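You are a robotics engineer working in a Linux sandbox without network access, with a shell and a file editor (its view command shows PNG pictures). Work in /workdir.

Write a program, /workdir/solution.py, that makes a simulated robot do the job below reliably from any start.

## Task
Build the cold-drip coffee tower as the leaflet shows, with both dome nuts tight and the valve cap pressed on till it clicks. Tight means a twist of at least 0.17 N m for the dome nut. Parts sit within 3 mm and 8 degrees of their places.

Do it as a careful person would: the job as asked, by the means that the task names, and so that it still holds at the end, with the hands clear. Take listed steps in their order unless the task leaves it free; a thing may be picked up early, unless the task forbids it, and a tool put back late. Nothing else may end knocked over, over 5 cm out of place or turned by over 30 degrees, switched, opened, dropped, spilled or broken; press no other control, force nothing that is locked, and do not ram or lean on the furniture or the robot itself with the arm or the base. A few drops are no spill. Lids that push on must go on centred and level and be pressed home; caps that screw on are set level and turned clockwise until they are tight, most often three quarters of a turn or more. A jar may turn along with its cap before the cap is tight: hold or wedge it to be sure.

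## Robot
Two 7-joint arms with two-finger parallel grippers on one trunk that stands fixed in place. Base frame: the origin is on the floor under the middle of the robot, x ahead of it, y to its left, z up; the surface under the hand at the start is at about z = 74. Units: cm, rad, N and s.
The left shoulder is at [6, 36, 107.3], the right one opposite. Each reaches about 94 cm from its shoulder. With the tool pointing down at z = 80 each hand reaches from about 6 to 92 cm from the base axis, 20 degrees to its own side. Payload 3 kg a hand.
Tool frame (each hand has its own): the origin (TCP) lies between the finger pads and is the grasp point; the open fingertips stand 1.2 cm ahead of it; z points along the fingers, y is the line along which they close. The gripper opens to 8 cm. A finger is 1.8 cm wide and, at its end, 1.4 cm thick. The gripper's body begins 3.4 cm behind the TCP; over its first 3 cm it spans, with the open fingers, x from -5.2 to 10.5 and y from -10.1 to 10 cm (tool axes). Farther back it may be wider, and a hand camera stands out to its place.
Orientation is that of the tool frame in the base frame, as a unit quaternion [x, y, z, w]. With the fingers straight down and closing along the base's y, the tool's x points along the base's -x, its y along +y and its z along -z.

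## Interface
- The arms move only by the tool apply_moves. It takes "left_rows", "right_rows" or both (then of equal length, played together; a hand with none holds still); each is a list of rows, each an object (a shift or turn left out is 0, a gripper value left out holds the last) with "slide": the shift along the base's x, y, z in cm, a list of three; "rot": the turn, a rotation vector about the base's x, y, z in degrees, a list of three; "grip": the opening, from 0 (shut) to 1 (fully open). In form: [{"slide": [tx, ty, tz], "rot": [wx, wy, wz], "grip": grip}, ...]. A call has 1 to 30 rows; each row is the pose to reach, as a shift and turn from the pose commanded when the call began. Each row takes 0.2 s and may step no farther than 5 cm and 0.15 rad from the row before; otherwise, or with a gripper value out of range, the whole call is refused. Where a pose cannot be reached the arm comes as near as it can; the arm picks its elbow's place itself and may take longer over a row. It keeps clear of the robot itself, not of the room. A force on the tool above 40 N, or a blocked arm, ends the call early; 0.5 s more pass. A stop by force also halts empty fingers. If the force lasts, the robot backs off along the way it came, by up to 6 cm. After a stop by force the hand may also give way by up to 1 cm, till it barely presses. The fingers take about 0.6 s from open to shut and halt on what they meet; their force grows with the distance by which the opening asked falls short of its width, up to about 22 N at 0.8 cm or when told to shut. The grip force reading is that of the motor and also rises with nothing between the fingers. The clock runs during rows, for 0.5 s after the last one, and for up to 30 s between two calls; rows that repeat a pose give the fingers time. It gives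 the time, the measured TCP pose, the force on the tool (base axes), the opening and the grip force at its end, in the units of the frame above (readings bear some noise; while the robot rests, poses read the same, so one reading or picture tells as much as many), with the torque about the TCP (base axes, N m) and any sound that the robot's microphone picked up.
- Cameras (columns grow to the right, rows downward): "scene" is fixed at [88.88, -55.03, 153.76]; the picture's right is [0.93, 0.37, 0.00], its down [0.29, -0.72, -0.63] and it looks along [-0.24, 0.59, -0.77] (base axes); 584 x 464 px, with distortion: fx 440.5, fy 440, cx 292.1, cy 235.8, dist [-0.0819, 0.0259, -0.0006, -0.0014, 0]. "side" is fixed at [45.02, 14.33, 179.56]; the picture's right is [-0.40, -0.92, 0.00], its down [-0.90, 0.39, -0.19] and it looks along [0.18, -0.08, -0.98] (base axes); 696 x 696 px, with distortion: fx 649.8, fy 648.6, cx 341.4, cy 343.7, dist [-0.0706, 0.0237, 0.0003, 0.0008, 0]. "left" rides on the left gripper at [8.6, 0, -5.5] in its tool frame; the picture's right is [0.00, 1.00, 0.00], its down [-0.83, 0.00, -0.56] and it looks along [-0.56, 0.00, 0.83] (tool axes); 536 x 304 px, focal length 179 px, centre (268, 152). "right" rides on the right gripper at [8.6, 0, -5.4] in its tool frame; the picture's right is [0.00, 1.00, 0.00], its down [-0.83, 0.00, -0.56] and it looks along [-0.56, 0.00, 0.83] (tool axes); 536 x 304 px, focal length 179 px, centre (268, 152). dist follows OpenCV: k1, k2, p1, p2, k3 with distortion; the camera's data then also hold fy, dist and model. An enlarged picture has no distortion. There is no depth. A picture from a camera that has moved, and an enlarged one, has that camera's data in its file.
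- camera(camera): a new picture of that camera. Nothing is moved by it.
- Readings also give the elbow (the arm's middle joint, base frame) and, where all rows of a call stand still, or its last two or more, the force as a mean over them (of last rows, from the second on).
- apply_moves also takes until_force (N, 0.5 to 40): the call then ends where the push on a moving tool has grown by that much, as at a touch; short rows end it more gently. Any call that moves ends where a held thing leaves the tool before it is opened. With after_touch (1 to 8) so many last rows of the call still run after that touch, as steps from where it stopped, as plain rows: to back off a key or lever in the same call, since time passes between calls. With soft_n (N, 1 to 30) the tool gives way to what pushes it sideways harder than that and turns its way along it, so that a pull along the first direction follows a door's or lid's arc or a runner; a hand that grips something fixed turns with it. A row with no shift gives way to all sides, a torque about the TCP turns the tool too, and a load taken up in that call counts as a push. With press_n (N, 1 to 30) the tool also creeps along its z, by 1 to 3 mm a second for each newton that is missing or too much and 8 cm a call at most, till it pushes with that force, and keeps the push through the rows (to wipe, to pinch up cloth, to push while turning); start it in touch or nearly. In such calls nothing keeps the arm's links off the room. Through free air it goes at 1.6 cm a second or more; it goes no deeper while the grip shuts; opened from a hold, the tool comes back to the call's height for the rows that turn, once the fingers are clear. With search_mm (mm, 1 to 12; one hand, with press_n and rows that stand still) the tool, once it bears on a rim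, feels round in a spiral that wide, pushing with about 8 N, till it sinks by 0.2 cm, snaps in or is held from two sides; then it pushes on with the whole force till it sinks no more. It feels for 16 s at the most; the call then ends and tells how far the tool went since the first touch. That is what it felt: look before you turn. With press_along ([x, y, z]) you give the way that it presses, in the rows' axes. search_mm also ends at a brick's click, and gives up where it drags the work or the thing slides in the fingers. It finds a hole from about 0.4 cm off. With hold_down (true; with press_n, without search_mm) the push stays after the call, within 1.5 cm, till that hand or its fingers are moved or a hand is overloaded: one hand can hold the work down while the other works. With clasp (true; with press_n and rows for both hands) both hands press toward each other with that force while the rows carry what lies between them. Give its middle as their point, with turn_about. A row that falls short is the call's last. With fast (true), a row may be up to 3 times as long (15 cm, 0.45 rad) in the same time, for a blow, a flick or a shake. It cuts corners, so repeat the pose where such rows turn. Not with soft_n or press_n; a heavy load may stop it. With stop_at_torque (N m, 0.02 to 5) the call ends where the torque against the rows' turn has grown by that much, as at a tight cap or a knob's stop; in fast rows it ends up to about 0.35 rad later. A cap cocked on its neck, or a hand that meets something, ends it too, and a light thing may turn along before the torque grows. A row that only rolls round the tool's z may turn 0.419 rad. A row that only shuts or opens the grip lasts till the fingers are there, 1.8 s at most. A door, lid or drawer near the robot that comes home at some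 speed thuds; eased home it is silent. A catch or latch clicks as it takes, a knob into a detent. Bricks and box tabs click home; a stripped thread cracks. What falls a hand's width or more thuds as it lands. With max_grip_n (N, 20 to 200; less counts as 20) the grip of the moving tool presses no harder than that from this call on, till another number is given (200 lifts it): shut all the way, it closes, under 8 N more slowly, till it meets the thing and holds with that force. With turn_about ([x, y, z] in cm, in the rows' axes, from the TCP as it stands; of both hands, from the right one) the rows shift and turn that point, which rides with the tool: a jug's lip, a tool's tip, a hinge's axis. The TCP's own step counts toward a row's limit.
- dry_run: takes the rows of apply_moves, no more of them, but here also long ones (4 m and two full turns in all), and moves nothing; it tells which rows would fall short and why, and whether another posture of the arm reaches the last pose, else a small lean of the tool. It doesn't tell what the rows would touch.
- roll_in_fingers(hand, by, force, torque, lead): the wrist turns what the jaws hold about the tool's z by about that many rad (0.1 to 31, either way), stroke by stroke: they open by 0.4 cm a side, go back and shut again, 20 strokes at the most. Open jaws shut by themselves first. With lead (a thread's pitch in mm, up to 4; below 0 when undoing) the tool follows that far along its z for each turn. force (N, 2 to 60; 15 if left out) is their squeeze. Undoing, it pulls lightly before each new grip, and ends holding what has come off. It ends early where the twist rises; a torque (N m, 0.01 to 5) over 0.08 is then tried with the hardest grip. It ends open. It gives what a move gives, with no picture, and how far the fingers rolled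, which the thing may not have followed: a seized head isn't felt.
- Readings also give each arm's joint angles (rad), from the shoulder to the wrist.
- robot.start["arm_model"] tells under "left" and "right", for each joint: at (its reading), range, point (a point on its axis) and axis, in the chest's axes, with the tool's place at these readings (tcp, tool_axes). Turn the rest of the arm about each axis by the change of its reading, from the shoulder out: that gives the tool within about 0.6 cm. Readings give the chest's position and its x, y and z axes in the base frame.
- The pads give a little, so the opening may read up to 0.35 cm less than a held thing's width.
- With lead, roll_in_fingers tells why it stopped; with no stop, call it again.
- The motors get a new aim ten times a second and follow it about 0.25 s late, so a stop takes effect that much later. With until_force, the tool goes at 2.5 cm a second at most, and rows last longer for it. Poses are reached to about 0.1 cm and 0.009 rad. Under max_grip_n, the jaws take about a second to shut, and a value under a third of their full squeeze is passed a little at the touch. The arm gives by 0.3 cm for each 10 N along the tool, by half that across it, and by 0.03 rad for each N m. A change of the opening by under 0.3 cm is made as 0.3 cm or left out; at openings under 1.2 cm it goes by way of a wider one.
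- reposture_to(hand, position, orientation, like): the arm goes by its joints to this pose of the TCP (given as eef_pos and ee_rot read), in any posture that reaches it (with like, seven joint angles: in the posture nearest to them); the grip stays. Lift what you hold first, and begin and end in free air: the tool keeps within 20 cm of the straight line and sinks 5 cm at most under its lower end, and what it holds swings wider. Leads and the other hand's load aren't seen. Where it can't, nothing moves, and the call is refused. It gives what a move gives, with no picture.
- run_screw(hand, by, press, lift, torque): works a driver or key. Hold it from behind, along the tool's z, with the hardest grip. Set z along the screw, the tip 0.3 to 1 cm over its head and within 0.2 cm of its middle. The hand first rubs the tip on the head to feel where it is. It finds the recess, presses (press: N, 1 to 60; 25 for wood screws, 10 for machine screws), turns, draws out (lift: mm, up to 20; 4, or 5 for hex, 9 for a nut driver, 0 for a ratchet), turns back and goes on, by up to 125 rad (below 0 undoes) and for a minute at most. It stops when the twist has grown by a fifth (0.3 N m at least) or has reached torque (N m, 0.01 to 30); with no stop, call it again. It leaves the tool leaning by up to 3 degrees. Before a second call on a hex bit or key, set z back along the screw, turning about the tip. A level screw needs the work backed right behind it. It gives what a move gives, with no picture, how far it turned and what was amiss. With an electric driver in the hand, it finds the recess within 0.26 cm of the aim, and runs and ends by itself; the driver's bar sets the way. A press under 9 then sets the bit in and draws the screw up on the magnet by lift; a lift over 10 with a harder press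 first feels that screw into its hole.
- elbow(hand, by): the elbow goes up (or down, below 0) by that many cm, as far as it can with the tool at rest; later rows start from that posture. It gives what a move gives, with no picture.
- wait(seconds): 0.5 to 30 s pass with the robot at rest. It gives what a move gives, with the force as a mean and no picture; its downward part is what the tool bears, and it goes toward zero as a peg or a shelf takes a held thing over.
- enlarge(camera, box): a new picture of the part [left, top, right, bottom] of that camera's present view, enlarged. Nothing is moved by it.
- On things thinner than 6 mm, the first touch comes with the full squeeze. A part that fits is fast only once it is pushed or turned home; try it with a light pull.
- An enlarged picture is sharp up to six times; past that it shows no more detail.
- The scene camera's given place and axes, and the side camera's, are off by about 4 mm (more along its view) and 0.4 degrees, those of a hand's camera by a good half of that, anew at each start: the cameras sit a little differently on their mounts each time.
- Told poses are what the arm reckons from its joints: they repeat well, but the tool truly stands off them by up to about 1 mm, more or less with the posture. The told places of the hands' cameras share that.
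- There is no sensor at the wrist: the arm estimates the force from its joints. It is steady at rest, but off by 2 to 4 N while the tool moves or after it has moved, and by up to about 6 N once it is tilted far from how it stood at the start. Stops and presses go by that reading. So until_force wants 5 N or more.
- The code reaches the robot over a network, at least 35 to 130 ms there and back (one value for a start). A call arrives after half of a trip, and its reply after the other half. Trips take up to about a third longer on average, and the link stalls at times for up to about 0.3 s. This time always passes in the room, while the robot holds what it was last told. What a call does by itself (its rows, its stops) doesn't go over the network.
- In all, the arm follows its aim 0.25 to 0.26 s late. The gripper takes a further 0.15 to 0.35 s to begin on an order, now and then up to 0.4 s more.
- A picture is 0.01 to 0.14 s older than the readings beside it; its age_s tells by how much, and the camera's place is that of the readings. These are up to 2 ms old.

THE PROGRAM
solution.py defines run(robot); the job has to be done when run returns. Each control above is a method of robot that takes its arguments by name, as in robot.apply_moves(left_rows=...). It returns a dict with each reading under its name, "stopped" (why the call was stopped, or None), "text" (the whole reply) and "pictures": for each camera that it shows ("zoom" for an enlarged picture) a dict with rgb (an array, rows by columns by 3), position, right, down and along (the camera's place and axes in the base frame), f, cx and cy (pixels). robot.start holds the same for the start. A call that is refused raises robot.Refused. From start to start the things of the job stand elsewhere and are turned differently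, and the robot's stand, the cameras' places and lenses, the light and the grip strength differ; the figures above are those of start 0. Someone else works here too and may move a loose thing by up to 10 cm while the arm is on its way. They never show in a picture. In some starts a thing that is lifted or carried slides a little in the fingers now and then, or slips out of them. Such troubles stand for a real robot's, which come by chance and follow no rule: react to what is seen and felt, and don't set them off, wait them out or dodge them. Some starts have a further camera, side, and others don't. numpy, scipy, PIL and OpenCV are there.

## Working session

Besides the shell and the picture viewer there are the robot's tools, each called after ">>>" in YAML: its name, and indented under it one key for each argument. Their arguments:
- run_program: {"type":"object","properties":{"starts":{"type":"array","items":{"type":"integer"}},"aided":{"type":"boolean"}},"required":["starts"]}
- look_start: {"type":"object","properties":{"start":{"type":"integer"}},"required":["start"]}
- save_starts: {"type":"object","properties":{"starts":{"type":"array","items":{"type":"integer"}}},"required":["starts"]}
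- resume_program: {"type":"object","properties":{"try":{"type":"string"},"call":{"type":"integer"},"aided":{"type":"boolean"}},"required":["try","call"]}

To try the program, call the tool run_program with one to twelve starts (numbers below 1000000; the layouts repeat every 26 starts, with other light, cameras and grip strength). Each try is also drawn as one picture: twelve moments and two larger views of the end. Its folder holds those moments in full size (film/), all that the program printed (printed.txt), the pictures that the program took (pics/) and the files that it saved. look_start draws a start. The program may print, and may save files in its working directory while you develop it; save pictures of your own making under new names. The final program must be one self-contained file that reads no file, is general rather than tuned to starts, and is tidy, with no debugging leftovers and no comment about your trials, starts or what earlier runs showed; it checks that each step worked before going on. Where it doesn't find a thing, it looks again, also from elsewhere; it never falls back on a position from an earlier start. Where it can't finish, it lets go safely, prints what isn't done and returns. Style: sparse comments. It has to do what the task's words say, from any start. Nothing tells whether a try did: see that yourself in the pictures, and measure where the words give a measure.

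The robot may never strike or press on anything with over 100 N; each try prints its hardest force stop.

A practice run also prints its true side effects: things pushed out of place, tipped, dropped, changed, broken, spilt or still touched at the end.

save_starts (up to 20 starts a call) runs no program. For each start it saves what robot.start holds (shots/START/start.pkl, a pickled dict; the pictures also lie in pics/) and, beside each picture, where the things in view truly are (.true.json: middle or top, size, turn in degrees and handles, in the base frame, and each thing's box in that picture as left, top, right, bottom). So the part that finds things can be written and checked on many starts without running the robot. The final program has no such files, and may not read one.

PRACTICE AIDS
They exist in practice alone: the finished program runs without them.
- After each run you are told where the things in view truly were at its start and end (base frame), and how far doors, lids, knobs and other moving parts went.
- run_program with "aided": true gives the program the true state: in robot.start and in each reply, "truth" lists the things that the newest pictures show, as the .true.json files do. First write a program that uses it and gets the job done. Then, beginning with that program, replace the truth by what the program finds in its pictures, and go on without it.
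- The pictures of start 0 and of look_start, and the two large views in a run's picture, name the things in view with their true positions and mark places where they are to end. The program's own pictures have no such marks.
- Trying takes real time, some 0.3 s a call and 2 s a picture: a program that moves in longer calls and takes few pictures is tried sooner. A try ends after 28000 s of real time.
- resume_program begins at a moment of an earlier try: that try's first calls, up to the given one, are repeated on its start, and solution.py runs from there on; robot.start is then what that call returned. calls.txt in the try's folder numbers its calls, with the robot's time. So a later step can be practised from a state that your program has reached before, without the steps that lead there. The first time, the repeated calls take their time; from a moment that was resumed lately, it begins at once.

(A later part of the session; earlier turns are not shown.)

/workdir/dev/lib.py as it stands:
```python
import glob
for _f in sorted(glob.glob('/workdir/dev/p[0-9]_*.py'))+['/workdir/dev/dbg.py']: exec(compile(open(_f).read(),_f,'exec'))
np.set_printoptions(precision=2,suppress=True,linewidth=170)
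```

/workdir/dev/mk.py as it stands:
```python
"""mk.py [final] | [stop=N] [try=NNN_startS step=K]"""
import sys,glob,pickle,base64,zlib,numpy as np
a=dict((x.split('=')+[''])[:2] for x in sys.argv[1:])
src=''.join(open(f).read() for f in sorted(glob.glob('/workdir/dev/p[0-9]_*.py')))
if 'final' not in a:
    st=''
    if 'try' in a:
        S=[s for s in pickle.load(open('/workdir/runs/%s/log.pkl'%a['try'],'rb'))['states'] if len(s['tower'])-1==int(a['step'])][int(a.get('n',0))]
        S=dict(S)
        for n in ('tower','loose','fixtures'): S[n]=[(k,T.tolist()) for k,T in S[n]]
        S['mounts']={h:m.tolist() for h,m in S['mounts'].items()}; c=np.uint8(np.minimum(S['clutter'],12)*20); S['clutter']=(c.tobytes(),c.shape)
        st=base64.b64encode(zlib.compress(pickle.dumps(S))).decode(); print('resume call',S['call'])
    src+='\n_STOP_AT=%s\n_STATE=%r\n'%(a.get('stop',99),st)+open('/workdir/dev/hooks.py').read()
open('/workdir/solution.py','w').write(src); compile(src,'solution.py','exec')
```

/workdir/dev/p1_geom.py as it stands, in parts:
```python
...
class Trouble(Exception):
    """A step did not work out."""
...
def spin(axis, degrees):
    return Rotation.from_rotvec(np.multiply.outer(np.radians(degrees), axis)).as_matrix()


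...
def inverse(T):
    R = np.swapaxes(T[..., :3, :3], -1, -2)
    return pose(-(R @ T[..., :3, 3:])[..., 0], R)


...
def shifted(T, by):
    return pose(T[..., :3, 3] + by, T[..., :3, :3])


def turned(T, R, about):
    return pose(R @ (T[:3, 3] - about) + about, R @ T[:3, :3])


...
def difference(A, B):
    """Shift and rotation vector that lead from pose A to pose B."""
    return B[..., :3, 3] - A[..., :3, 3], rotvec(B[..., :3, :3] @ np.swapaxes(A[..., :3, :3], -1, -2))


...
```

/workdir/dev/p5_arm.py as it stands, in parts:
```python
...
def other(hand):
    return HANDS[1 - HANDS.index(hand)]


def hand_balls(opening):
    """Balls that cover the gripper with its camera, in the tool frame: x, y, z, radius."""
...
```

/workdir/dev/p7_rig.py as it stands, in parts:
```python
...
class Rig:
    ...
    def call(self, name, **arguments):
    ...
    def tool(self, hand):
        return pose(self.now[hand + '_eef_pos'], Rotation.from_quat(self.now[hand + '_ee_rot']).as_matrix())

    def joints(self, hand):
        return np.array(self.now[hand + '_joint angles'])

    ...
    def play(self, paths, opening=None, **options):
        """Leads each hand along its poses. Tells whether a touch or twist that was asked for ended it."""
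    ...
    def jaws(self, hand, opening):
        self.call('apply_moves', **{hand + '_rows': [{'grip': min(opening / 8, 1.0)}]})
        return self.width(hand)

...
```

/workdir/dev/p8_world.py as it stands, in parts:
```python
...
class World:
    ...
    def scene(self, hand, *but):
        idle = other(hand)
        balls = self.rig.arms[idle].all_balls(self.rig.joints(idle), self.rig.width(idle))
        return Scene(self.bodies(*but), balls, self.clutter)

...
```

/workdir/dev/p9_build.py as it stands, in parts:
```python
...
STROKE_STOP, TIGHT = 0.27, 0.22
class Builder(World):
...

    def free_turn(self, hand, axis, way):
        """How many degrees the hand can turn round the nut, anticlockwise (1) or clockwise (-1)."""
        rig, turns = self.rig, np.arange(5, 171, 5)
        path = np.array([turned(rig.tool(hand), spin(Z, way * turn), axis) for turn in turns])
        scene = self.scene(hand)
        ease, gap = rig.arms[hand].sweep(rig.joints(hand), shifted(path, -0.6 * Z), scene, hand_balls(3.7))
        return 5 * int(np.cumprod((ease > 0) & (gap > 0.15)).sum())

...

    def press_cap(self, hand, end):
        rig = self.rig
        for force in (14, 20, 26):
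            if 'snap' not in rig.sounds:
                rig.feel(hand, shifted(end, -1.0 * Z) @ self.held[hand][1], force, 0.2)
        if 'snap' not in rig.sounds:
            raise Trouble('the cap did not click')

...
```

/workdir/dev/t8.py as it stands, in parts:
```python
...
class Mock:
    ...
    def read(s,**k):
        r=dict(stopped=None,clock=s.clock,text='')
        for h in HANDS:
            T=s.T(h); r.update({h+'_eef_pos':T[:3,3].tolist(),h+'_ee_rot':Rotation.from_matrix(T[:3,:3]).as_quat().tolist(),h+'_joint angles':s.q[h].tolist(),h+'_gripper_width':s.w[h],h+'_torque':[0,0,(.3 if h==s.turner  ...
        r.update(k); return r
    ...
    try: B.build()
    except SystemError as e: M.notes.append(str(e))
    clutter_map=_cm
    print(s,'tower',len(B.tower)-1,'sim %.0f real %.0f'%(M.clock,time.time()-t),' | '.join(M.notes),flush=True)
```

```bash
cd /workdir; sed -i 's/    except SystemError as e: M.notes.append(str(e))/    except SystemError as e: M.notes.append(str(e))\n    except Exception: M.notes.append(traceback.format_exc()[-400:])/' dev/t8.py; OMP_NUM_THREADS=1 timeout 500 python3 dev/t8.py 0 -v
```

```text
0 tower 11 sim 82547 real 226 R | flask l c0.3 lean 0/0 | R | funnel l c1.0 lean 0/0 | lower post r c1.1 lean 10/10 | R | lower post r c0.4 lean 0/0 | shelf r c3.3 lean 0/0 | R | glass l c1.8 lean 20/20 | R | filter l c1.3 lean 0/0 | sieve l c1.4 lean 0/0 | upper post r c1.3 lean 10/10 | R | upper post r c0.3 lean 0/0 | shelf r c3.2 lean 0/0 | R | nut r c7.1 lean 20/19 | t0 | t0 | short 0.2 | short 0.2 | short 0.2 | short 0.2 | short 0.2 | short 0.3 | short 0.3 | short 0.3 | short 0.3 | short 0.2 | short 0.2 | short 0.2 | short 0.2 | short 0.2 | short 0.2 | short 0.2 | short 0.2 | short 0.2 | short 0.2 | short 0.2 | short 0.2 | short 0.2 |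 short 0.2 | short 0.2 | short 0.2 | short 0.2 | short 0.2 | short 0.2 | short 0.2 | short 0.2 | short 0.2 | short 0.2 | short 0.2 | short 0.2 | short 0.2 | short 0.2 | short 0.2 | short 0.2 | short 0.2 | short 0.2 | short 0.2 | short 0.2 | short 0.2 | short 0.2 | short 0.2 | short 0.2 | short 0.2 | short 0.2 | short 0.2 | short 0.2 | short 0.2 | short 0.2 | short 0.2 | short 0.2 | short 0.2 | short 0.2 | short 0.2 | short 0.2 | short 0.2 | short 0.2 | short 0.2 | short 0.2 | short 0.2 | short 0.2 | short 0.2 | short 0.2 | short 0.2 | short 0.2 | short 0.2 | short 0.2 | short 0.2 | short 0.2 | short 0.2 | short 0.2 | short 0.2 | short 0.2 | short 0.2 | short 0.2 | short 0.2 | short 0.2 | short 0.2 | short 0.2 | short 0.2 | short 0.2 | short 0.2 | short 0.2 | short 0.2 | short 0.2 | short 0.2 | short 0.2 | short 0.2 | short 0.2 | short 0.2 | short 0.2 | short 0.2 | short 0.2 | short 0.2 | short 0.2 | short 0.2 | short 0.2 | short 0.2 | short 0.2 | short 0.2 | short 0.2 | short 0.2 | short 0.2 | short 0.2 | short 0.2 | short 0.2 | short 0.2 | short 0.2 | short 0.2 | short 0.2 | short 0.2 | short 0.2 | short 0.2 | short 0.2 | short 0.2 | short 0.2 | short 0.2 | short 0.2 | short 0.2 | short 0.2 | short 0.2 | short 0.2 | short 0.2 | short 0.2 | short 0.2 | short 0.2 | short 0.2 | short 0.2 | short 0.2 | short 0.2 | short 0.2 | short 0.3 | short 0.3 | short 0.3 | short 0.3 | short 0.3 | short 0.3 | short 0.3 | short 0.3 | short 0.3 | short 0.3 | short 0.3 | short 0.3 | short 0.3 | short 0.3 | short 0.3 | short 0.3 | short 0.3 | short 0.3 | short 0.3 | short 0.3 | short 0.3 | short 0.3 | short 0.3 | short 0.3 | short 0.3 | short 0.3 | short 0.3 | short 0.3 | short 0.3 | short 0.3 | short 0.3 | short 0.3 | short 0.3 | short 0.3 | short 0.3 | short 0.3 | short 0.3 | short 0.3 |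 short 0.3 | short 0.3 | short 0.3 | short 0.3 | short 0.3 | short 0.3 | short 0.3 | short 0.3 | short 0.3 | short 0.3 | short 0.3 | short 0.3 | short 0.3 | short 0.3 | short 0.3 | short 0.3 | short 0.3 | short 0.3 | short 0.3 | short 0.3 | short 0.3 | short 0.3 | short 0.3 | short 0.3 | short 0.3 | short 0.3 | short 0.3 | short 0.3 | short 0.3 | short 0.3 | short 0.3 | short 0.3 | short 0.3 | short 0.3 | short 0.3 | short 0.3 | short 0.3 | short 0.3 | short 0.3 | short 0.3 | short 0.3 | short 0.3 | short 0.3 | short 0.3 | short 0.3 | short 0.3 | short 0.3 | short 0.3 | short 0.3 | short 0.3 | short 0.3 | short 0.3 | short 0.3 | short 0.3 | short 0.3 | short 0.3 | short 0.3 | short 0.3 | short 0.3 | short 0.3 | short 0.3 | short 0.3 | short 0.3 | short 0.3 | short 0.3 | short 0.3 | short 0.3 | short 0.3 | short 0.3 | short 0.3 | short 0.3 | short 0.3 | short 0.3 | short 0.3 | short 0.3 | short 0.3 | short 0.3 | short 0.3 | short 0.3 | short 0.3 | short 0.3 | short 0.3 | short 0.3 | short 0.3 | short 0.3 | short 0.3 | short 0.3 | short 0.3 | short 0.3 | short 0.3 | short 0.3 | short 0.3 | short 0.3 | short 0.3 | short 0.3 | short 0.3 | short 0.3 | short 0.3 | short 0.3 | short 0.3 | short 0.3 | short 0.3 | short 0.3 | short 0.3 | short 0.3 | short 0.3 | short 0.3 | short 0.3 | short 0.3 | short 0.3 | short 0.3 | short 0.3 | short 0.3 | short 0.3 | short 0.3 | short 0.3 | short 0.3 | short 0.3 | short 0.3 | short 0.3 | short 0.3 | short 0.3 | short 0.3 | short 0.3 | short 0.3 | short 0.3 | short 0.3 | short 0.3 | short 0.3 | short 0.3 | short 0.3 | short 0.3 | short 0.3 | short 0.3 | short 0.3 | short 0.3 | short 0.3 | short 0.3 | short 0.3 | short 0.3 | short 0.3 | short 0.3 | short 0.3 | short 0.3 | short 0.3 | short 0.3 | short 0.3 | short 0.3 | short 0.3 | short 0.3 |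 short 0.3 | short 0.3 | short 0.3 | short 0.3 | short 0.3 | short 0.3 | short 0.3 | short 0.3 | short 0.3 | short 0.3 | short 0.3 | short 0.3 | short 0.3 | short 0.3 | short 0.3 | short 0.3 | short 0.3 | short 0.3 | short 0.3 | short 0.3 | short 0.3 | short 0.3 | short 0.3 | short 0.3 | short 0.3 | short 0.3 | short 0.3 | short 0.3 | short 0.3 | short 0.3 | short 0.3 | short 0.3 | short 0.3 | short 0.3 | short 0.3 | short 0.3 | short 0.3 | short 0.3 | short 0.3 | short 0.3 | short 0.3 | short 0.3 | short 0.3 | short 0.3 | short 0.3 | short 0.3 | short 0.3 | short 0.3 | short 0.3 | short 0.4 | short 0.4 | short 0.4 | short 0.4 | short 0.4 | short 0.4 | short 0.4 | short 0.4 | short 0.4 | short 0.4 | short 0.4 | short 0.4 | short 0.4 | short 0.4 | short 0.4 | short 0.4 | short 0.4 | short 0.4 | short 0.4 | short 0.4 | short 0.4 | short 0.4 | short 0.4 | short 0.4 | short 0.4 | short 0.4 | short 0.4 | short 0.4 | short 0.4 | short 0.4 | short 0.4 | short 0.4 | short 0.4 | short 0.4 | short 0.4 | short 0.4 | short 0.4 | short 0.4 | short 0.4 | short 0.4 | short 0.4 | short 0.4 | short 0.4 | short 0.4 | short 0.4 | short 0.4 | short 0.4 | short 0.4 | short 0.4 | short 0.4 | short 0.4 | short 0.4 | short 0.4 | short 0.4 | short 0.4 | short 0.4 | short 0.4 | short 0.4 | short 0.4 | short 0.4 | short 0.4 | short 0.4 | short 0.4 | short 0.4 | short 0.4 | short 0.4 | short 0.4 | short 0.4 | short 0.4 | short 0.4 | short 0.4 | short 0.4 | short 0.4 | short 0.4 | short 0.4 | short 0.4 | short 0.4 | short 0.4 | short 0.4 | short 0.4 | short 0.4 | short 0.4 | short 0.4 | short 0.4 | short 0.4 | short 0.4 | short 0.4 | short 0.4 | short 0.4 | short 0.4 | short 0.4 | short 0.4 | short 0.4 | short 0.4 | short 0.4 | short 0.4 | short 0.4 | short 0.4 | short 0.4 | short 0.4 | short 0.4 |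 short 0.4 | short 0.4 | short 0.4 | short 0.4 | short 0.4 | short 0.4 | short 0.4 | short 0.4 | short 0.4 | short 0.4 | short 0.4 | short 0.4 | short 0.4 | short 0.4 | short 0.4 | short 0.4 | short 0.4 | short 0.4 | short 0.4 | short 0.4 | short 0.4 | short 0.4 | short 0.4 | short 0.4 | short 0.4 | short 0.4 | short 0.4 | short 0.4 | short 0.4 | short 0.4 | short 0.4 | short 0.4 | short 0.4 | short 0.4 | short 0.4 | short 0.4 | short 0.4 | short 0.4 | short 0.4 | short 0.4 | short 0.4 | short 0.4 | short 0.4 | short 0.4 | short 0.4 | short 0.4 | short 0.4 | short 0.4 | short 0.4 | short 0.4 | short 0.4 | short 0.4 | short 0.4 | short 0.4 | short 0.4 | short 0.4 | short 0.4 | short 0.4 | short 0.4 | short 0.4 | short 0.4 | short 0.4 | short 0.4 | short 0.4 | short 0.4 | short 0.4 | short 0.4 | short 0.4 | short 0.4 | short 0.4 | short 0.4 | short 0.4 | short 0.4 | short 0.4 | short 0.4 | short 0.4 | short 0.4 | short 0.4 | short 0.4 | short 0.4 | short 0.4 | short 0.4 | short 0.4 | short 0.4 | short 0.4 | short 0.4 | short 0.4 | short 0.4 | short 0.4 | short 0.4 | short 0.4 | short 0.4 | short 0.4 | short 0.4 | short 0.4 | short 0.4 | short 0.4 | short 0.4 | short 0.4 | short 0.4 | short 0.4 | short 0.4 | short 0.4 | short 0.4 | short 0.4 | short 0.4 | short 0.4 | short 0.4 | short 0.4 | short 0.4 | short 0.4 | short 0.4 | short 0.4 | short 0.4 | short 0.4 | short 0.4 | short 0.4 | short 0.4 | short 0.4 | short 0.4 | short 0.4 | short 0.4 | short 0.4 | short 0.4 | short 0.4 | short 0.4 | short 0.4 | short 0.4 | short 0.4 | short 0.5 | short 0.5 | short 0.5 | short 0.5 | short 0.5 | short 0.5 | short 0.5 | short 0.5 | short 0.5 | short 0.5 | short 0.5 | short 0.5 | short 0.5 | short 0.5 | short 0.5 | short 0.5 | short 0.5 | short 0.5 | short 0.5 | short 0.5 | short 0.5 |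 short 0.5 | short 0.5 | short 0.5 | short 0.5 | short 0.5 | short 0.5 | short 0.5 | short 0.5 | short 0.5 | short 0.5 | short 0.5 | short 0.5 | short 0.5 | short 0.5 | short 0.5 | short 0.5 | short 0.5 | short 0.5 | short 0.5 | short 0.5 | short 0.5 | short 0.5 | short 0.5 | short 0.5 | short 0.5 | short 0.5 | short 0.5 | short 0.5 | short 0.5 | short 0.5 | short 0.5 | short 0.5 | short 0.5 | short 0.5 | short 0.5 | short 0.5 | short 0.5 | short 0.5 | short 0.5 | short 0.5 | short 0.5 | short 0.5 | short 0.5 | short 0.5 | short 0.5 | short 0.5 | short 0.5 | short 0.5 | short 0.5 | short 0.5 | short 0.5 | short 0.5 | short 0.5 | short 0.5 | short 0.5 | short 0.5 | short 0.5 | short 0.5 | short 0.5 | short 0.5 | short 0.5 | short 0.5 | short 0.5 | short 0.5 | short 0.5 | short 0.5 | short 0.5 | short 0.5 | short 0.5 | short 0.5 | short 0.5 | short 0.5 | short 0.5 | short 0.5 | short 0.5 | short 0.5 | short 0.5 | short 0.5 | short 0.5 | short 0.5 | short 0.5 | short 0.5 | short 0.5 | short 0.5 | short 0.5 | short 0.5 | short 0.5 | short 0.5 | short 0.5 | short 0.5 | short 0.5 | short 0.5 | short 0.5 | short 0.5 | short 0.5 | short 0.5 | short 0.5 | short 0.5 | short 0.5 | short 0.5 | short 0.5 | short 0.5 | short 0.5 | short 0.5 | short 0.5 | short 0.6 | short 0.6 | short 0.6 | short 0.6 | short 0.6 | short 0.6 | short 0.6 | short 0.6 | short 0.6 | short 0.6 | short 0.6 | short 0.6 | short 0.6 | short 0.6 | short 0.6 | short 0.6 | short 0.6 | short 0.6 | short 0.6 | short 0.6 | short 0.6 | short 0.6 | short 0.6 | short 0.6 | short 0.6 | short 0.6 | short 0.6 | short 0.6 | short 0.6 | short 0.6 | short 0.6 | short 0.6 | short 0.6 | short 0.6 | short 0.6 | short 0.6 | short 0.6 | short 0.6 | short 0.6 | short 0.6 | short 0.6 | short 0.6 | short 0.6 | short 0.6 | short 0.6 |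 short 0.6 | short 0.6 | short 0.6 | short 0.6 | short 0.6 | short 0.7 | short 0.7 | short 0.7 | short 0.7 | short 0.7 | short 0.7 | short 0.7 | short 0.7 | short 0.7 | short 0.7 | short 0.7 | short 0.7 | short 0.2 | short 0.7 | short 0.2 | short 0.7 | short 0.2 | short 0.7 | short 0.2 | short 0.7 | short 0.2 | short 0.7 | short 0.2 | short 0.7 | short 0.2 | short 0.7 | short 0.2 | short 0.7 | short 0.2 | short 0.7 | short 0.2 | short 0.7 | short 0.2 | short 0.7 | short 0.2 | short 0.7 | short 0.2 | short 0.7 | short 0.2 | short 0.7 | short 0.2 | short 0.7 | short 0.2 | short 0.7 | short 0.2 | short 0.7 | short 0.2 | short 0.7 | short 0.2 | short 0.7 | short 0.2 | short 0.7 | short 0.2 | short 0.7 | short 0.2 | short 0.7 | short 0.2 | short 0.7 | short 0.2 | short 0.7 | short 0.2 | short 0.7 | short 0.2 | short 0.7 | short 0.2 | short 0.7 | short 0.2 | short 0.7 | short 0.2 | short 0.8 | short 0.2 | short 0.8 | short 0.2 | short 0.8 | short 0.2 | short 0.8 | short 0.2 | short 0.8 | short 0.2 | short 0.8 | short 0.2 | short 0.8 | short 0.2 | short 0.8 | short 0.2 | short 0.8 | short 0.2 | short 0.8 | short 0.2 | short 0.8 | short 0.2 | short 0.8 | short 0.2 | short 0.8 | short 0.2 | short 0.8 | short 0.2 | short 0.8 | short 0.2 | short 0.8 | short 0.2 | short 0.8 | short 0.2 | short 0.8 | short 0.2 | short 0.8 | short 0.2 | short 0.8 | short 0.2 | short 0.8 | short 0.2 | short 0.8 | short 0.2 | short 0.8 | short 0.2 | short 0.8 | short 0.2 | short 0.8 | short 0.2 | short 0.8 | short 0.2 | short 0.8 | short 0.2 | short 0.8 | short 0.2 | short 0.8 | short 0.2 | short 0.8 | short 0.2 | short 0.8 | short 0.2 | short 0.8 | short 0.2 | short 0.8 | short 0.2 | short 0.8 | short 0.2 | short 0.8 | short 0.2 | short 0.8 | short 0.2 | short 0.8 | short 0.2 | short 0.8 | short 0.2 |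 short 0.8 | short 0.2 | short 0.8 | short 0.2 | short 0.8 | short 0.2 | short 0.8 | short 0.2 | short 0.8 | short 0.2 | short 0.8 | short 0.2 | short 0.8 | short 0.2 | short 0.8 | short 0.2 | short 0.8 | short 0.2 | short 0.8 | short 0.2 | short 0.8 | short 0.2 | short 0.8 | short 0.2 | short 0.8 | short 0.2 | short 0.8 | short 0.2 | short 0.8 | short 0.2 | short 0.8 | short 0.2 | short 0.8 | short 0.2 | short 0.8 | short 0.2 | short 0.8 | short 0.2 | short 0.8 | short 0.2 | short 0.8 | short 0.2 | short 0.8 | short 0.2 | short 0.8 | short 0.2 | short 0.8 | short 0.2 | short 0.8 | short 0.2 | short 0.8 | short 0.2 | short 0.8 | short 0.2 | short 0.8 | short 0.2 | short 0.8 | short 0.2 | short 0.8 | short 0.2 | short 0.8 | short 0.2 | short 0.8 | short 0.2 | short 0.8 | short 0.2 | short 0.8 | short 0.2 | short 0.8 | short 0.2 | short 0.8 | short 0.2 | short 0.8 | short 0.2 | short 0.8 | short 0.2 | short 0.8 | short 0.2 | short 0.8 | short 0.2 | short 0.8 | short 0.2 | short 0.8 | short 0.2 | short 0.8 | short 0.2 | short 0.8 | short 0.2 | short 0.8 | short 0.2 | short 0.8 | short 0.2 | short 0.8 | short 0.2 | short 0.8 | short 0.2 | short 0.8 | short 0.2 | short 0.8 | short 0.3 | short 0.8 | short 0.3 | short 0.9 | short 0.3 | short 0.9 | short 0.3 | short 0.9 | short 0.3 | short 0.9 | short 0.3 | short 0.9 | short 0.3 | short 0.9 | short 0.3 | short 0.9 | short 0.3 | short 0.9 | short 0.3 | short 0.9 | short 0.3 | short 0.9 | short 0.3 | short 0.9 | short 0.3 | short 0.9 | short 0.3 | short 0.9 | short 0.3 | short 0.9 | short 0.3 | short 0.9 | short 0.3 | short 0.9 | short 0.3 | short 0.9 | short 0.3 | short 0.9 | short 0.3 | short 0.9 | short 0.3 | short 0.9 | short 0.3 | short 0.9 | short 0.3 | short 0.9 | short 0.3 | short 0.9 | short 0.3 | short 0.9 | short 0.3 |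 short 0.9 | short 0.3 | short 0.9 | short 0.3 | short 0.9 | short 0.3 | short 0.9 | short 0.3 | short 0.9 | short 0.3 | short 0.9 | short 0.3 | short 0.9 | short 0.3 | short 0.9 | short 0.3 | short 0.9 | short 0.3 | short 0.9 | short 0.3 | short 0.9 | short 0.3 | short 0.9 | short 0.3 | short 0.9 | short 0.3 | short 0.9 | short 0.3 | short 0.9 | short 0.3 | short 0.9 | short 0.3 | short 0.9 | short 0.3 | short 0.9 | short 0.3 | short 0.9 | short 0.3 | short 0.9 | short 0.3 | short 0.9 | short 0.3 | short 0.9 | short 0.3 | short 0.9 | short 0.3 | short 0.9 | short 0.3 | short 0.9 | short 0.3 | short 0.9 | short 0.3 | short 0.9 | short 0.3 | short 0.9 | short 0.3 | short 0.9 | short 0.3 | short 0.9 | short 0.3 | short 0.9 | short 0.3 | short 0.9 | short 0.3 | short 0.9 | short 0.3 | short 0.9 | short 0.3 | short 0.9 | short 0.3 | short 0.9 | short 0.3 | short 0.9 | short 0.3 | short 0.9 | short 0.3 | short 0.9 | short 0.3 | short 0.9 | short 0.3 | short 0.9 | short 0.3 | short 0.9 | short 0.3 | short 0.9 | short 0.3 | short 0.9 | short 0.3 | short 0.9 | short 0.3 | short 0.9 | short 0.3 | short 0.9 | short 0.3 | short 0.9 | short 0.3 | short 0.9 | short 0.3 | short 0.9 | short 0.3 | short 0.9 | short 0.3 | short 0.9 | short 0.3 | short 0.9 | short 0.3 | short 0.9 | short 0.3 | short 0.9 | short 0.3 | short 0.9 | short 0.3 | short 0.9 | short 0.3 | short 0.9 | short 0.3 | short 0.9 | short 0.3 | short 0.9 | short 0.3 | short 0.9 | short 0.3 | short 0.9 | short 0.3 | short 0.9 | short 0.3 | short 0.9 | short 0.3 | short 0.9 | short 0.3 | short 0.9 | short 0.3 | short 0.9 | short 0.3 | short 0.9 | short 0.3 | short 0.9 | short 0.3 | short 0.9 | short 0.3 | short 0.9 | short 0.3 | short 0.9 | short 0.3 | short 0.9 | short 0.3 | < truncated 30029 characters > 1.8 | short 1.3 |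 short 1.8 | short 1.3 | short 1.8 | short 1.3 | short 1.8 | short 1.3 | short 1.8 | short 1.3 | short 1.8 | short 1.3 | short 1.8 | short 1.3 | short 1.8 | short 1.3 | short 1.8 | short 1.3 | short 1.8 | short 1.3 | short 1.8 | short 1.3 | short 1.8 | short 1.3 | short 1.8 | short 1.3 | short 1.8 | short 1.3 | short 1.8 | short 1.4 | short 1.8 | short 1.4 | short 1.8 | short 1.4 | short 1.8 | short 1.4 | short 1.8 | short 1.4 | short 1.8 | short 1.4 | short 1.8 | short 1.4 | short 1.8 | short 1.4 | short 1.8 | short 1.4 | short 1.8 | short 1.4 | short 1.8 | short 1.4 | short 1.8 | short 1.4 | short 1.8 | short 1.4 | short 1.9 | short 1.4 | short 1.9 | short 1.4 | short 1.9 | short 1.4 | short 1.9 | short 1.4 | short 1.9 | short 1.4 | short 1.9 | short 1.4 | short 1.9 | short 1.4 | short 1.9 | short 1.4 | short 1.9 | short 1.4 | short 1.9 | short 1.4 | short 1.9 | short 1.4 | short 1.9 | short 1.4 | short 1.9 | short 1.4 | short 1.9 | short 1.4 | short 1.9 | short 1.4 | short 1.9 | short 1.4 | short 1.9 | short 1.4 | short 1.9 | short 1.4 | short 1.9 | short 1.4 | short 1.9 | short 1.4 | short 1.9 | short 1.4 | short 1.9 | short 1.4 | short 1.9 | short 1.4 | short 1.9 | short 1.4 | short 1.9 | short 1.4 | short 1.9 | short 1.4 | short 1.9 | short 1.4 | short 1.9 | short 1.4 | short 1.9 | short 1.4 | short 1.9 | short 1.4 | short 1.9 | short 1.4 | short 1.9 | short 1.4 | short 1.9 | short 1.4 | short 1.9 | short 1.4 | short 1.9 | short 1.4 | short 1.9 | short 1.4 | short 1.9 | short 1.4 | short 1.9 | short 1.4 | short 1.9 | short 1.4 | short 1.9 | short 1.4 | short 1.9 | short 1.4 | short 1.9 | short 1.4 | short 1.9 | short 1.4 | short 1.9 | short 1.4 | short 1.9 | short 1.4 | short 1.9 | short 1.4 | short 1.9 | short 1.4 | short 1.9 | short 1.4 | short 1.9 | short 1.4 |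 short 1.9 | short 1.4 | short 1.9 | short 1.4 | short 1.9 | short 1.4 | short 1.9 | short 1.4 | short 1.9 | short 1.4 | short 1.9 | short 1.4 | short 1.9 | short 1.4 | short 1.9 | short 1.4 | short 1.9 | short 1.4 | short 1.9 | short 1.4 | short 1.9 | short 1.4 | short 1.9 | short 1.4 | short 1.9 | short 1.4 | short 1.9 | short 1.4 | short 1.9 | short 1.4 | short 1.9 | short 1.4 | short 1.9 | short 1.4 | short 1.9 | short 1.4 | short 1.9 | short 1.4 | short 1.9 | short 1.4 | short 1.9 | short 1.4 | short 1.9 | short 1.4 | short 1.9 | short 1.4 | short 1.9 | short 1.4 | short 1.9 | short 1.4 | short 1.9 | short 1.4 | short 1.9 | short 1.4 | short 1.9 | short 1.4 | short 1.9 | short 1.4 | short 1.9 | short 1.4 | short 1.9 | short 1.4 | short 1.9 | short 1.4 | short 1.9 | short 1.4 | short 1.9 | short 1.4 | short 1.9 | short 1.4 | short 1.9 | short 1.4 | short 1.9 | short 1.4 | short 1.9 | short 1.4 | short 1.9 | short 1.4 | short 1.9 | short 1.4 | short 1.9 | short 1.4 | short 1.9 | short 1.4 | short 1.9 | short 1.4 | short 1.9 | short 1.4 | short 1.9 | short 1.4 | short 1.9 | short 1.4 | short 1.9 | short 1.4 | short 1.9 | short 1.4 | short 1.9 | short 1.4 | short 1.9 | short 1.4 | short 1.9 | short 1.4 | short 1.9 | short 1.4 | short 1.9 | short 1.4 | short 1.9 | short 1.4 | short 1.9 | short 1.4 | short 2.0 | short 1.4 | short 2.0 | short 1.4 | short 2.0 | short 1.4 | short 2.0 | short 1.4 | short 2.0 | short 1.4 | short 2.0 | short 1.4 | short 2.0 | short 1.4 | short 2.0 | short 1.4 | short 2.0 | short 1.4 | short 2.0 | short 1.4 | short 2.0 | short 1.4 | short 2.0 | short 1.4 | short 2.0 | short 1.4 | short 2.0 | short 1.4 | short 2.0 | short 1.4 | short 2.0 | short 1.4 | short 2.0 | short 1.4 | short 2.0 | short 1.4 | short 2.0 | short 1.4 | short 2.0 | short 1.4 |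 short 2.0 | short 1.4 | short 2.0 | short 1.4 | short 2.0 | short 1.5 | short 2.0 | short 1.5 | short 2.0 | short 1.5 | short 2.0 | short 1.5 | short 2.0 | short 1.5 | short 2.0 | short 1.5 | short 2.0 | short 1.5 | short 2.0 | short 1.5 | short 2.0 | short 1.5 | short 2.0 | short 1.5 | short 2.0 | short 1.5 | short 2.0 | short 1.5 | short 2.0 | short 1.5 | short 2.0 | short 1.5 | short 2.0 | short 1.5 | short 2.0 | short 1.5 | short 2.0 | short 1.5 | short 2.0 | short 1.5 | short 2.0 | short 1.5 | short 2.0 | short 1.5 | short 2.0 | short 1.5 | short 2.0 | short 1.5 | short 2.0 | short 1.5 | short 2.0 | short 1.5 | short 2.0 | short 1.5 | short 2.0 | short 1.5 | short 2.0 | short 1.5 | short 2.0 | short 1.5 | short 2.0 | short 1.5 | short 2.0 | short 1.5 | short 2.0 | short 1.5 | short 2.0 | short 1.5 | short 2.0 | short 1.5 | short 2.0 | short 1.5 | short 2.0 | short 1.5 | short 2.0 | short 1.5 | short 2.0 | short 1.5 | short 2.0 | short 1.5 | short 2.0 | short 1.5 | short 2.0 | short 1.5 | short 2.0 | short 1.5 | short 2.0 | short 1.5 | short 2.0 | short 1.5 | short 2.0 | short 1.5 | short 2.0 | short 1.5 | short 2.0 | short 1.5 | short 2.0 | short 1.5 | short 2.0 | short 1.5 | short 2.0 | short 1.5 | short 2.0 | short 1.5 | short 2.0 | short 1.5 | short 2.0 | short 1.5 | short 2.0 | short 1.5 | short 2.0 | short 1.5 | short 2.0 | short 1.5 | short 2.0 | short 1.5 | short 2.0 | short 1.5 | short 2.0 | short 1.5 | short 2.0 | short 1.5 | short 2.0 | short 1.5 | short 2.0 | short 1.5 | short 2.0 | short 1.5 | short 2.0 | short 1.5 | short 2.0 | short 1.5 | short 2.0 | short 1.5 | short 2.0 | short 1.5 | short 2.0 | short 1.5 | short 2.0 | short 1.5 | short 2.1 | short 1.5 | short 2.1 | short 1.5 | short 2.1 | short 1.5 | short 2.1 | short 1.5 | short 2.1 | short 1.5 |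 short 2.1 | short 1.5 | short 2.1 | short 1.5 | short 2.1 | short 1.5 | short 2.1 | short 1.5 | short 2.1 | short 1.5 | short 2.1 | short 1.5 | short 2.1 | short 1.5 | short 2.1 | short 1.5 | short 2.1 | short 1.5 | short 2.1 | short 1.5 | short 2.1 | short 1.5 | short 2.1 | short 1.5 | short 2.1 | short 1.5 | short 2.1 | short 1.5 | short 2.1 | short 1.5 | short 2.1 | short 1.5 | short 2.1 | short 1.5 | short 2.1 | short 1.5 | short 2.1 | short 1.5 | short 2.1 | short 1.5 | short 2.1 | short 1.5 | short 2.1 | short 1.5 | short 2.1 | short 1.5 | short 2.1 | short 1.5 | short 2.1 | short 1.5 | short 2.1 | short 1.5 | short 2.1 | short 1.5 | short 2.1 | short 1.5 | short 2.1 | short 1.5 | short 2.1 | short 1.5 | short 2.1 | short 1.5 | short 2.1 | short 1.5 | short 2.1 | short 1.5 | short 2.1 | short 1.5 | short 2.1 | short 1.5 | short 2.1 | short 1.5 | short 2.1 | short 1.5 | short 2.1 | short 1.5 | short 2.1 | short 1.5 | short 2.1 | short 1.5 | short 2.1 | short 1.6 | short 2.1 | short 1.6 | short 2.1 | short 1.6 | short 2.1 | short 1.6 | short 2.1 | short 1.6 | short 2.1 | short 1.6 | short 2.1 | short 1.6 | short 2.1 | short 1.6 | short 2.1 | short 1.6 | short 2.1 | short 1.6 | short 2.1 | short 1.6 | short 2.1 | short 1.6 | short 2.1 | short 1.6 | short 2.1 | short 1.6 | short 2.1 | short 1.6 | short 2.1 | short 1.6 | short 2.1 | short 1.6 | short 2.1 | short 1.6 | short 2.1 | short 1.6 | short 2.1 | short 1.6 | short 2.2 | short 1.6 | short 2.2 | short 1.6 | short 2.2 | short 1.6 | short 2.2 | short 1.6 | short 2.2 | short 1.6 | short 2.2 | short 1.6 | short 2.2 | short 1.6 | short 2.2 | short 1.6 | short 2.2 | short 1.6 | short 2.2 | short 1.6 | short 2.2 | short 1.6 | short 2.2 | short 1.6 | short 2.2 | short 1.6 | short 2.2 | short 1.6 | short 2.2 | short 1.6 |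 short 2.2 | short 1.6 | short 2.2 | short 1.6 | short 2.2 | short 1.6 | short 2.2 | short 1.6 | short 2.2 | short 1.6 | short 2.2 | short 1.6 | short 2.2 | short 1.6 | short 2.2 | short 1.6 | short 2.2 | short 1.6 | short 2.2 | short 1.6 | short 2.2 | short 1.6 | short 2.2 | short 1.6 | short 2.2 | short 1.6 | short 2.2 | short 1.6 | short 2.2 | short 1.6 | short 2.2 | short 1.6 | short 2.2 | short 1.6 | short 2.2 | short 1.6 | short 2.2 | short 1.6 | short 2.2 | short 1.6 | short 2.2 | short 1.6 | short 2.2 | short 1.6 | short 2.2 | short 1.7 | short 2.2 | short 1.7 | short 2.2 | short 1.7 | short 2.2 | short 1.7 | short 2.2 | short 1.7 | short 2.2 | short 1.7 | short 2.2 | short 1.7 | short 2.2 | short 1.7 | short 2.2 | short 1.7 | short 2.2 | short 1.7 | short 2.2 | short 1.7 | short 2.2 | short 1.7 | short 2.2 | short 1.7 | short 2.2 | short 1.7 | short 2.2 | short 1.7 | short 2.2 | short 1.7 | short 2.3 | short 1.7 | short 2.3 | short 1.7 | short 2.3 | short 1.7 | short 2.3 | short 1.7 | short 2.3 | short 1.7 | short 2.3 | short 1.7 | short 2.3 | short 1.7 | short 2.3 | short 1.7 | short 2.3 | short 1.7 | short 2.3 | short 1.7 | short 2.3 | short 1.7 | short 2.3 | short 1.7 | short 2.3 | short 1.7 | short 2.3 | short 1.7 | short 2.3 | short 1.7 | short 2.3 | short 1.7 | short 2.3 | short 1.7 | short 2.3 | short 1.7 | short 2.3 | short 1.7 | short 2.3 | short 1.7 | short 2.3 | short 1.7 | short 2.3 | short 1.7 | short 2.3 | short 1.7 | short 2.3 | short 1.7 | short 2.3 | short 1.7 | short 2.3 | short 1.7 | short 2.3 | short 1.7 | short 2.3 | short 1.8 | short 2.2 | short 1.6 | short 2.3 | short 1.8 | short 2.3 | short 1.7 | short 2.3 | short 1.8 | short 2.2 | short 1.6 | short 2.3 | short 1.8 | short 2.3 | short 1.8 | short 2.3 | short 1.7 | short 2.3 | short 1.8 |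 short 2.4 | short 1.8 | short 2.4 | short 1.9 | short 2.4 | short 1.9 | short 2.4 | short 1.9 | short 2.4 | short 1.9 | short 2.4 | short 1.9 | short 2.4 | short 1.9 | short 2.4 | short 1.9 | short 2.4 | short 1.9 | short 2.4 | short 1.9 | short 2.4 | short 1.9 | short 2.4 | short 1.9 | short 2.4 | short 1.9 | short 2.4 | short 1.9 | short 2.4 | short 1.9 | short 2.4 | short 1.9 | short 2.4 | short 1.9 | short 2.4 | short 1.9 | short 2.4 | short 1.9 | short 2.4 | short 1.9 | short 2.4 | short 1.8 | short 2.4 | short 1.9 | short 2.4 | short 1.9 | short 2.4 | short 1.9 | short 2.4 | short 1.8 | short 2.2 | short 1.6 | short 2.4 | short 1.9 | short 2.4 | short 1.9 | short 2.3 | short 1.8 | short 2.3 | short 1.7 | short 2.4 | short 2.0 | short 2.4 | short 2.0 | short 2.4 | short 2.0 | short 2.3 | short 1.7 | short 2.4 | short 2.0 | short 2.4 | short 2.0 | short 2.2 | short 1.6 | short 2.4 | short 2.0 | short 2.4 | short 2.0 | short 2.4 | short 2.0 | short 2.4 | short 1.9 | short 2.4 | short 2.0 | short 2.3 | short 1.8 | short 2.5 | short 2.0 | short 2.3 | short 1.7 | short 2.4 | short 2.0 | short 2.3 | short 1.7 | short 2.4 | short 2.0 | short 2.2 | short 1.7 | short 2.4 | short 2.0 | short 2.2 | short 1.7 | short 2.5 | short 2.0 | short 2.2 | short 1.7 | short 2.5 | short 2.0 | short 2.2 | short 1.7 | short 2.5 | short 2.0 | short 2.2 | short 1.7 | short 2.5 | short 2.0 | short 2.2 | short 1.7 | short 2.5 | short 2.0 | short 2.2 | short 1.7 | short 2.5 | short 2.1 | short 2.2 | short 1.7 | short 2.5 | short 2.1 | short 2.3 | short 1.7 | short 2.5 | short 2.1 | short 2.3 | short 1.7 | short 2.5 | short 2.1 | short 2.3 | short 1.7 | short 2.5 | short 2.1 | short 2.3 | short 1.7 | short 2.5 | short 2.1 | short 2.3 | short 1.7 | short 2.5 | short 2.1 | short 2.3 | short 1.7 |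 short 2.5 | short 2.1 | short 2.3 | short 1.7 | short 2.5 | short 2.1 | short 2.2 | short 1.7 | short 2.5 | short 2.1 | short 2.2 | short 1.7 | short 2.5 | short 2.1 | short 2.2 | short 1.7 | short 2.5 | short 2.1 | short 2.2 | short 1.7 | short 2.5 | short 2.1 | short 2.2 | short 1.7 | short 2.5 | short 2.1 | short 2.2 | short 1.7 | short 2.5 | short 2.1 | short 2.3 | short 1.7 | short 2.5 | short 2.1 | short 2.6 | short 2.2 | short 2.5 | short 2.1 | short 2.4 | short 1.8 | short 2.4 | short 1.9 | short 2.6 | short 2.3 | short 2.5 | short 2.1 | short 2.3 | short 1.7 | short 2.5 | short 2.1 | short 2.6 | short 2.3 | short 2.5 | short 2.0 | short 2.2 | short 2.2 | short 2.4 | short 1.9 | short 2.3 | short 1.7 | short 2.5 | short 2.0 | short 2.2 | short 2.0 | short 2.2 | short 1.8 | short 2.5 | short 2.0 | short 2.2 | short 2.2 | short 2.4 | short 1.9 | short 2.7 | short 2.3 | short 2.6 | short 2.3 | short 2.5 | short 2.0 | short 2.5 | short 1.9 | short 2.4 | short 1.8 | short 2.4 | short 1.9 | short 2.4 | short 1.8 | short 2.5 | short 2.0 | short 2.2 | short 1.7 | short 2.5 | short 2.0 | short 2.6 | short 2.3 | short 2.4 | short 1.9 | short 2.4 | short 1.9 | short 2.6 | short 2.3 | short 2.4 | short 1.9 | short 2.3 | short 1.7 | short 2.5 | short 1.9 | short 2.2 | short 1.7 | short 2.5 | short 1.9 | short 2.3 | short 1.7 | short 2.5 | short 1.9 | short 2.5 | short 2.0 | short 2.2 | short 2.3 | short 2.4 | short 1.8 | short 2.3 | short 1.7 | short 2.4 | short 1.9 | short 2.3 | short 1.7 | short 2.4 | short 1.9 | short 2.3 | short 1.7 | short 2.4 | short 1.9 | short 2.3 | short 1.7 | short 2.4 | short 1.8 | short 2.5 | short 2.0 | short 2.2 | short 2.3 | short 2.4 | short 1.8 | short 2.4 | short 1.8 | short 2.5 | short 1.9 | short 2.4 | short 1.7 | short 2.4 | short 1.8 |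 short 2.4 | short 1.8 | short 2.4 | short 1.8 | short 2.4 | short 1.8 | short 2.4 | short 1.8 | short 2.4 | short 1.8 | short 2.4 | short 1.8 | short 2.4 | short 1.8 | short 2.4 | short 1.8 | short 2.4 | short 1.8 | short 2.4 | short 1.8 | short 2.4 | short 1.7 | short 2.4 | short 1.7 | short 2.4 | short 1.7 | short 2.3 | short 1.7 | short 2.3 | short 1.7 | short 2.3 | short 1.7 | short 2.3 | short 1.7 | short 2.3 | short 1.7 | short 2.3 | short 1.7 | short 2.3 | short 1.7 | short 2.3 | short 1.7 | short 2.3 | short 1.7 | short 2.3 | short 1.7 | short 2.3 | short 1.7 | short 2.3 | short 1.7 | short 2.3 | short 1.7 | short 2.3 | short 1.7 | short 2.3 | short 1.7 | short 2.3 | short 1.7 | short 2.3 | short 1.8 | short 2.3 | short 1.8 | short 2.3 | short 1.8 | short 2.3 | short 1.8 | short 2.3 | short 1.8 | short 2.3 | short 1.8 | short 2.3 | short 1.8 | short 2.3 | short 1.8 | short 2.3 | short 1.8 | short 2.3 | short 1.8 | short 2.3 | short 1.8 | short 2.3 | short 1.8 | short 2.3 | short 1.8 | short 2.3 | short 1.8 | short 2.3 | short 1.8 | short 2.3 | short 1.8 | short 2.3 | short 1.8 | short 2.3 | short 1.8 | short 2.3 | short 1.8 | short 2.3 | short 1.8 | short 2.3 | short 1.8 | short 2.3 | short 1.8 | short 2.3 | short 1.8 | short 2.3 | short 1.8 | short 2.3 | short 1.8 | short 2.3 | short 1.8 | short 2.3 | short 1.8 | short 2.3 | short 1.8 | short 2.3 | short 1.8 | short 2.3 | short 1.8 | short 2.3 | short 1.8 | short 2.3 | short 1.8 | short 2.3 | short 1.8 | short 2.3 | short 1.8 | short 2.3 | short 1.8 | short 2.3 | short 1.8 | short 2.3 | short 1.8 | short 2.3 | short 1.8 | short 2.3 | short 1.8 | short 2.3 | short 1.8 | short 2.3 | short 1.9 | short 2.3 | short 1.9 | short 2.3 | short 1.9 | short 2.3 | short 1.8 | short 2.3 | short 1.9 | short 2.3 | short 1.8 |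 short 2.3 | short 1.9 | short 2.3 | short 1.9 | short 2.3 | short 1.8 | short 2.3 | short 2.0 | short 2.3 | short 2.3 | short 2.3 | short 1.8 | short 2.3 | short 2.1 | short 6.0 |     ~~~~~~~~~^^^^^^^^^^^^^^^^^^^^^^^^^^^^^^^^^^
  File "/workdir/dev/p7_rig.py", line 17, in call
    reply = getattr(self.robot, name)(**arguments)
  File "/workdir/dev/t8.py", line 29, in apply_moves
    assert np.linalg.norm(d)<=5 and np.linalg.norm(w)<=.15,(d,w)
           ^^^^^^^^^^^^^^^^^^^^^^^^^^^^^^^^^^^^^^^^^^^^^^^
AssertionError: (array([1.68, 2.65, 5.08]), array([ 0.01, -0.06,  0.11]))
```

```bash
cd /workdir; python3 - <<'E'
p='/workdir/dev/p9_build.py'; s=open(p).read()
i=s.index("    def free_turn("); j=s.index("    def press_cap(")
s=s[:i]+'''    def free_turn(self, hand, seated, axis, way):
        """How many degrees the hand can turn round the nut, anticlockwise (1) or clockwise (-1)."""
        path = np.array([turned(seated, spin(Z, way * turn), axis) for turn in range(5, 171, 5)])
        ease, gap = self.rig.arms[hand].sweep(self.rig.joints(hand), path, self.scene(hand), hand_balls(3.7))
        return 5 * int(np.cumprod((ease > 0) & (gap > 0.1)).sum())

    def tighten(self, hand, end):
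        """Turns the nut down in strokes until it bears the twist of a tight one."""
        rig, start, hold = self.rig, self.rig.tool(hand), self.held[hand][1]
        axis, lowest = (start @ inverse(hold))[:3, 3], (end @ hold)[2, 3] - start[2, 3]
        forth = self.free_turn(hand, shifted(start, lowest * Z), axis, -1)
        back = min(self.free_turn(hand, shifted(start, lowest * Z), axis, 1), 170 - forth)
        if back + forth < 35:
            raise Trouble('there is no room to turn the nut')
        at = total = 0.0

        def sweep(to, opening=None, step=7.0, **options):
            turns = np.linspace(at, to, int(abs(to - at) / step) + 2)[1:]
            sunk = np.maximum(-0.05 - (total + (opening is None) * (at - turns)) / 3600, lowest)
            path = np.array([shifted(turned(start, spin(Z, turn), axis), z * Z) for turn, z in zip(turns, sunk)])
            stopped = rig.play({hand: path}, opening, **options)
            return stopped, to + np.degrees(difference(path[-1], rig.tool(hand))[1][2])

        def twist():
            reply = rig.call('wait', seconds=0.5)
            return (reply[hand + '_torque'][2] - reply[other(hand) + '_torque'][2]) / 2

        for _ in range(8 + 9 * 360 // (back + forth - 12)):
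            stopped, reached = sweep(12 - forth, stop_at_torque=STROKE_STOP)
            total, at = total + at - reached, reached
            if stopped or total > 7 * 360:
                at = sweep(at - 12, step=3.0)[1]
                loaded = twist()
                rig.jaws(hand, 3.7)
                if loaded - twist() > TIGHT and total > 4 * 360:
                    return
            rig.jaws(hand, 3.7)
            at = sweep(back, 3.7)[1]
            if not 2.25 < rig.jaws(hand, 0) < 2.7:
                raise Trouble('the nut is not in the fingers')
        raise Trouble('the nut does not get tight')

'''+s[j:]
open(p,'w').write(s)
E
sed -i "s/' | '.join(M.notes),flush/' | '.join(n for n in M.notes if n!='R')[-900:],flush/" dev/t8.py
cat > dev/all.sh <<'E'
export OMP_NUM_THREADS=1 OPENBLAS_NUM_THREADS=1; (python3 dev/$1.py 0 1 2 3 4 5 6 7 8 9 > v/o1.txt 2>&1 &  python3 dev/$1.py 10 11 12 13 14 15 16 17 18 19 > v/o2.txt 2>&1; wait); cat v/o1.txt v/o2.txt | head -c 12000
E
OMP_NUM_THREADS=1 timeout 300 python3 dev/t8.py 0 2 | head -c 3000; python3 dev/mk.py
```

```text
0 tower 17 sim 967 real 22 nut r c7.1 lean 20/19 | t35 | t110 | nut l c3.4 lean 0/0 | t170 | t35
2 tower 17 sim 950 real 21 nut r c3.9 lean 0/0 | t65 | t170 | nut r c4.6 lean 0/0 | t170 | t30
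```

```bash
cd /workdir; (sh dev/all.sh t8 > v/t8.txt 2>&1 &)
```

```text
(no output)
```

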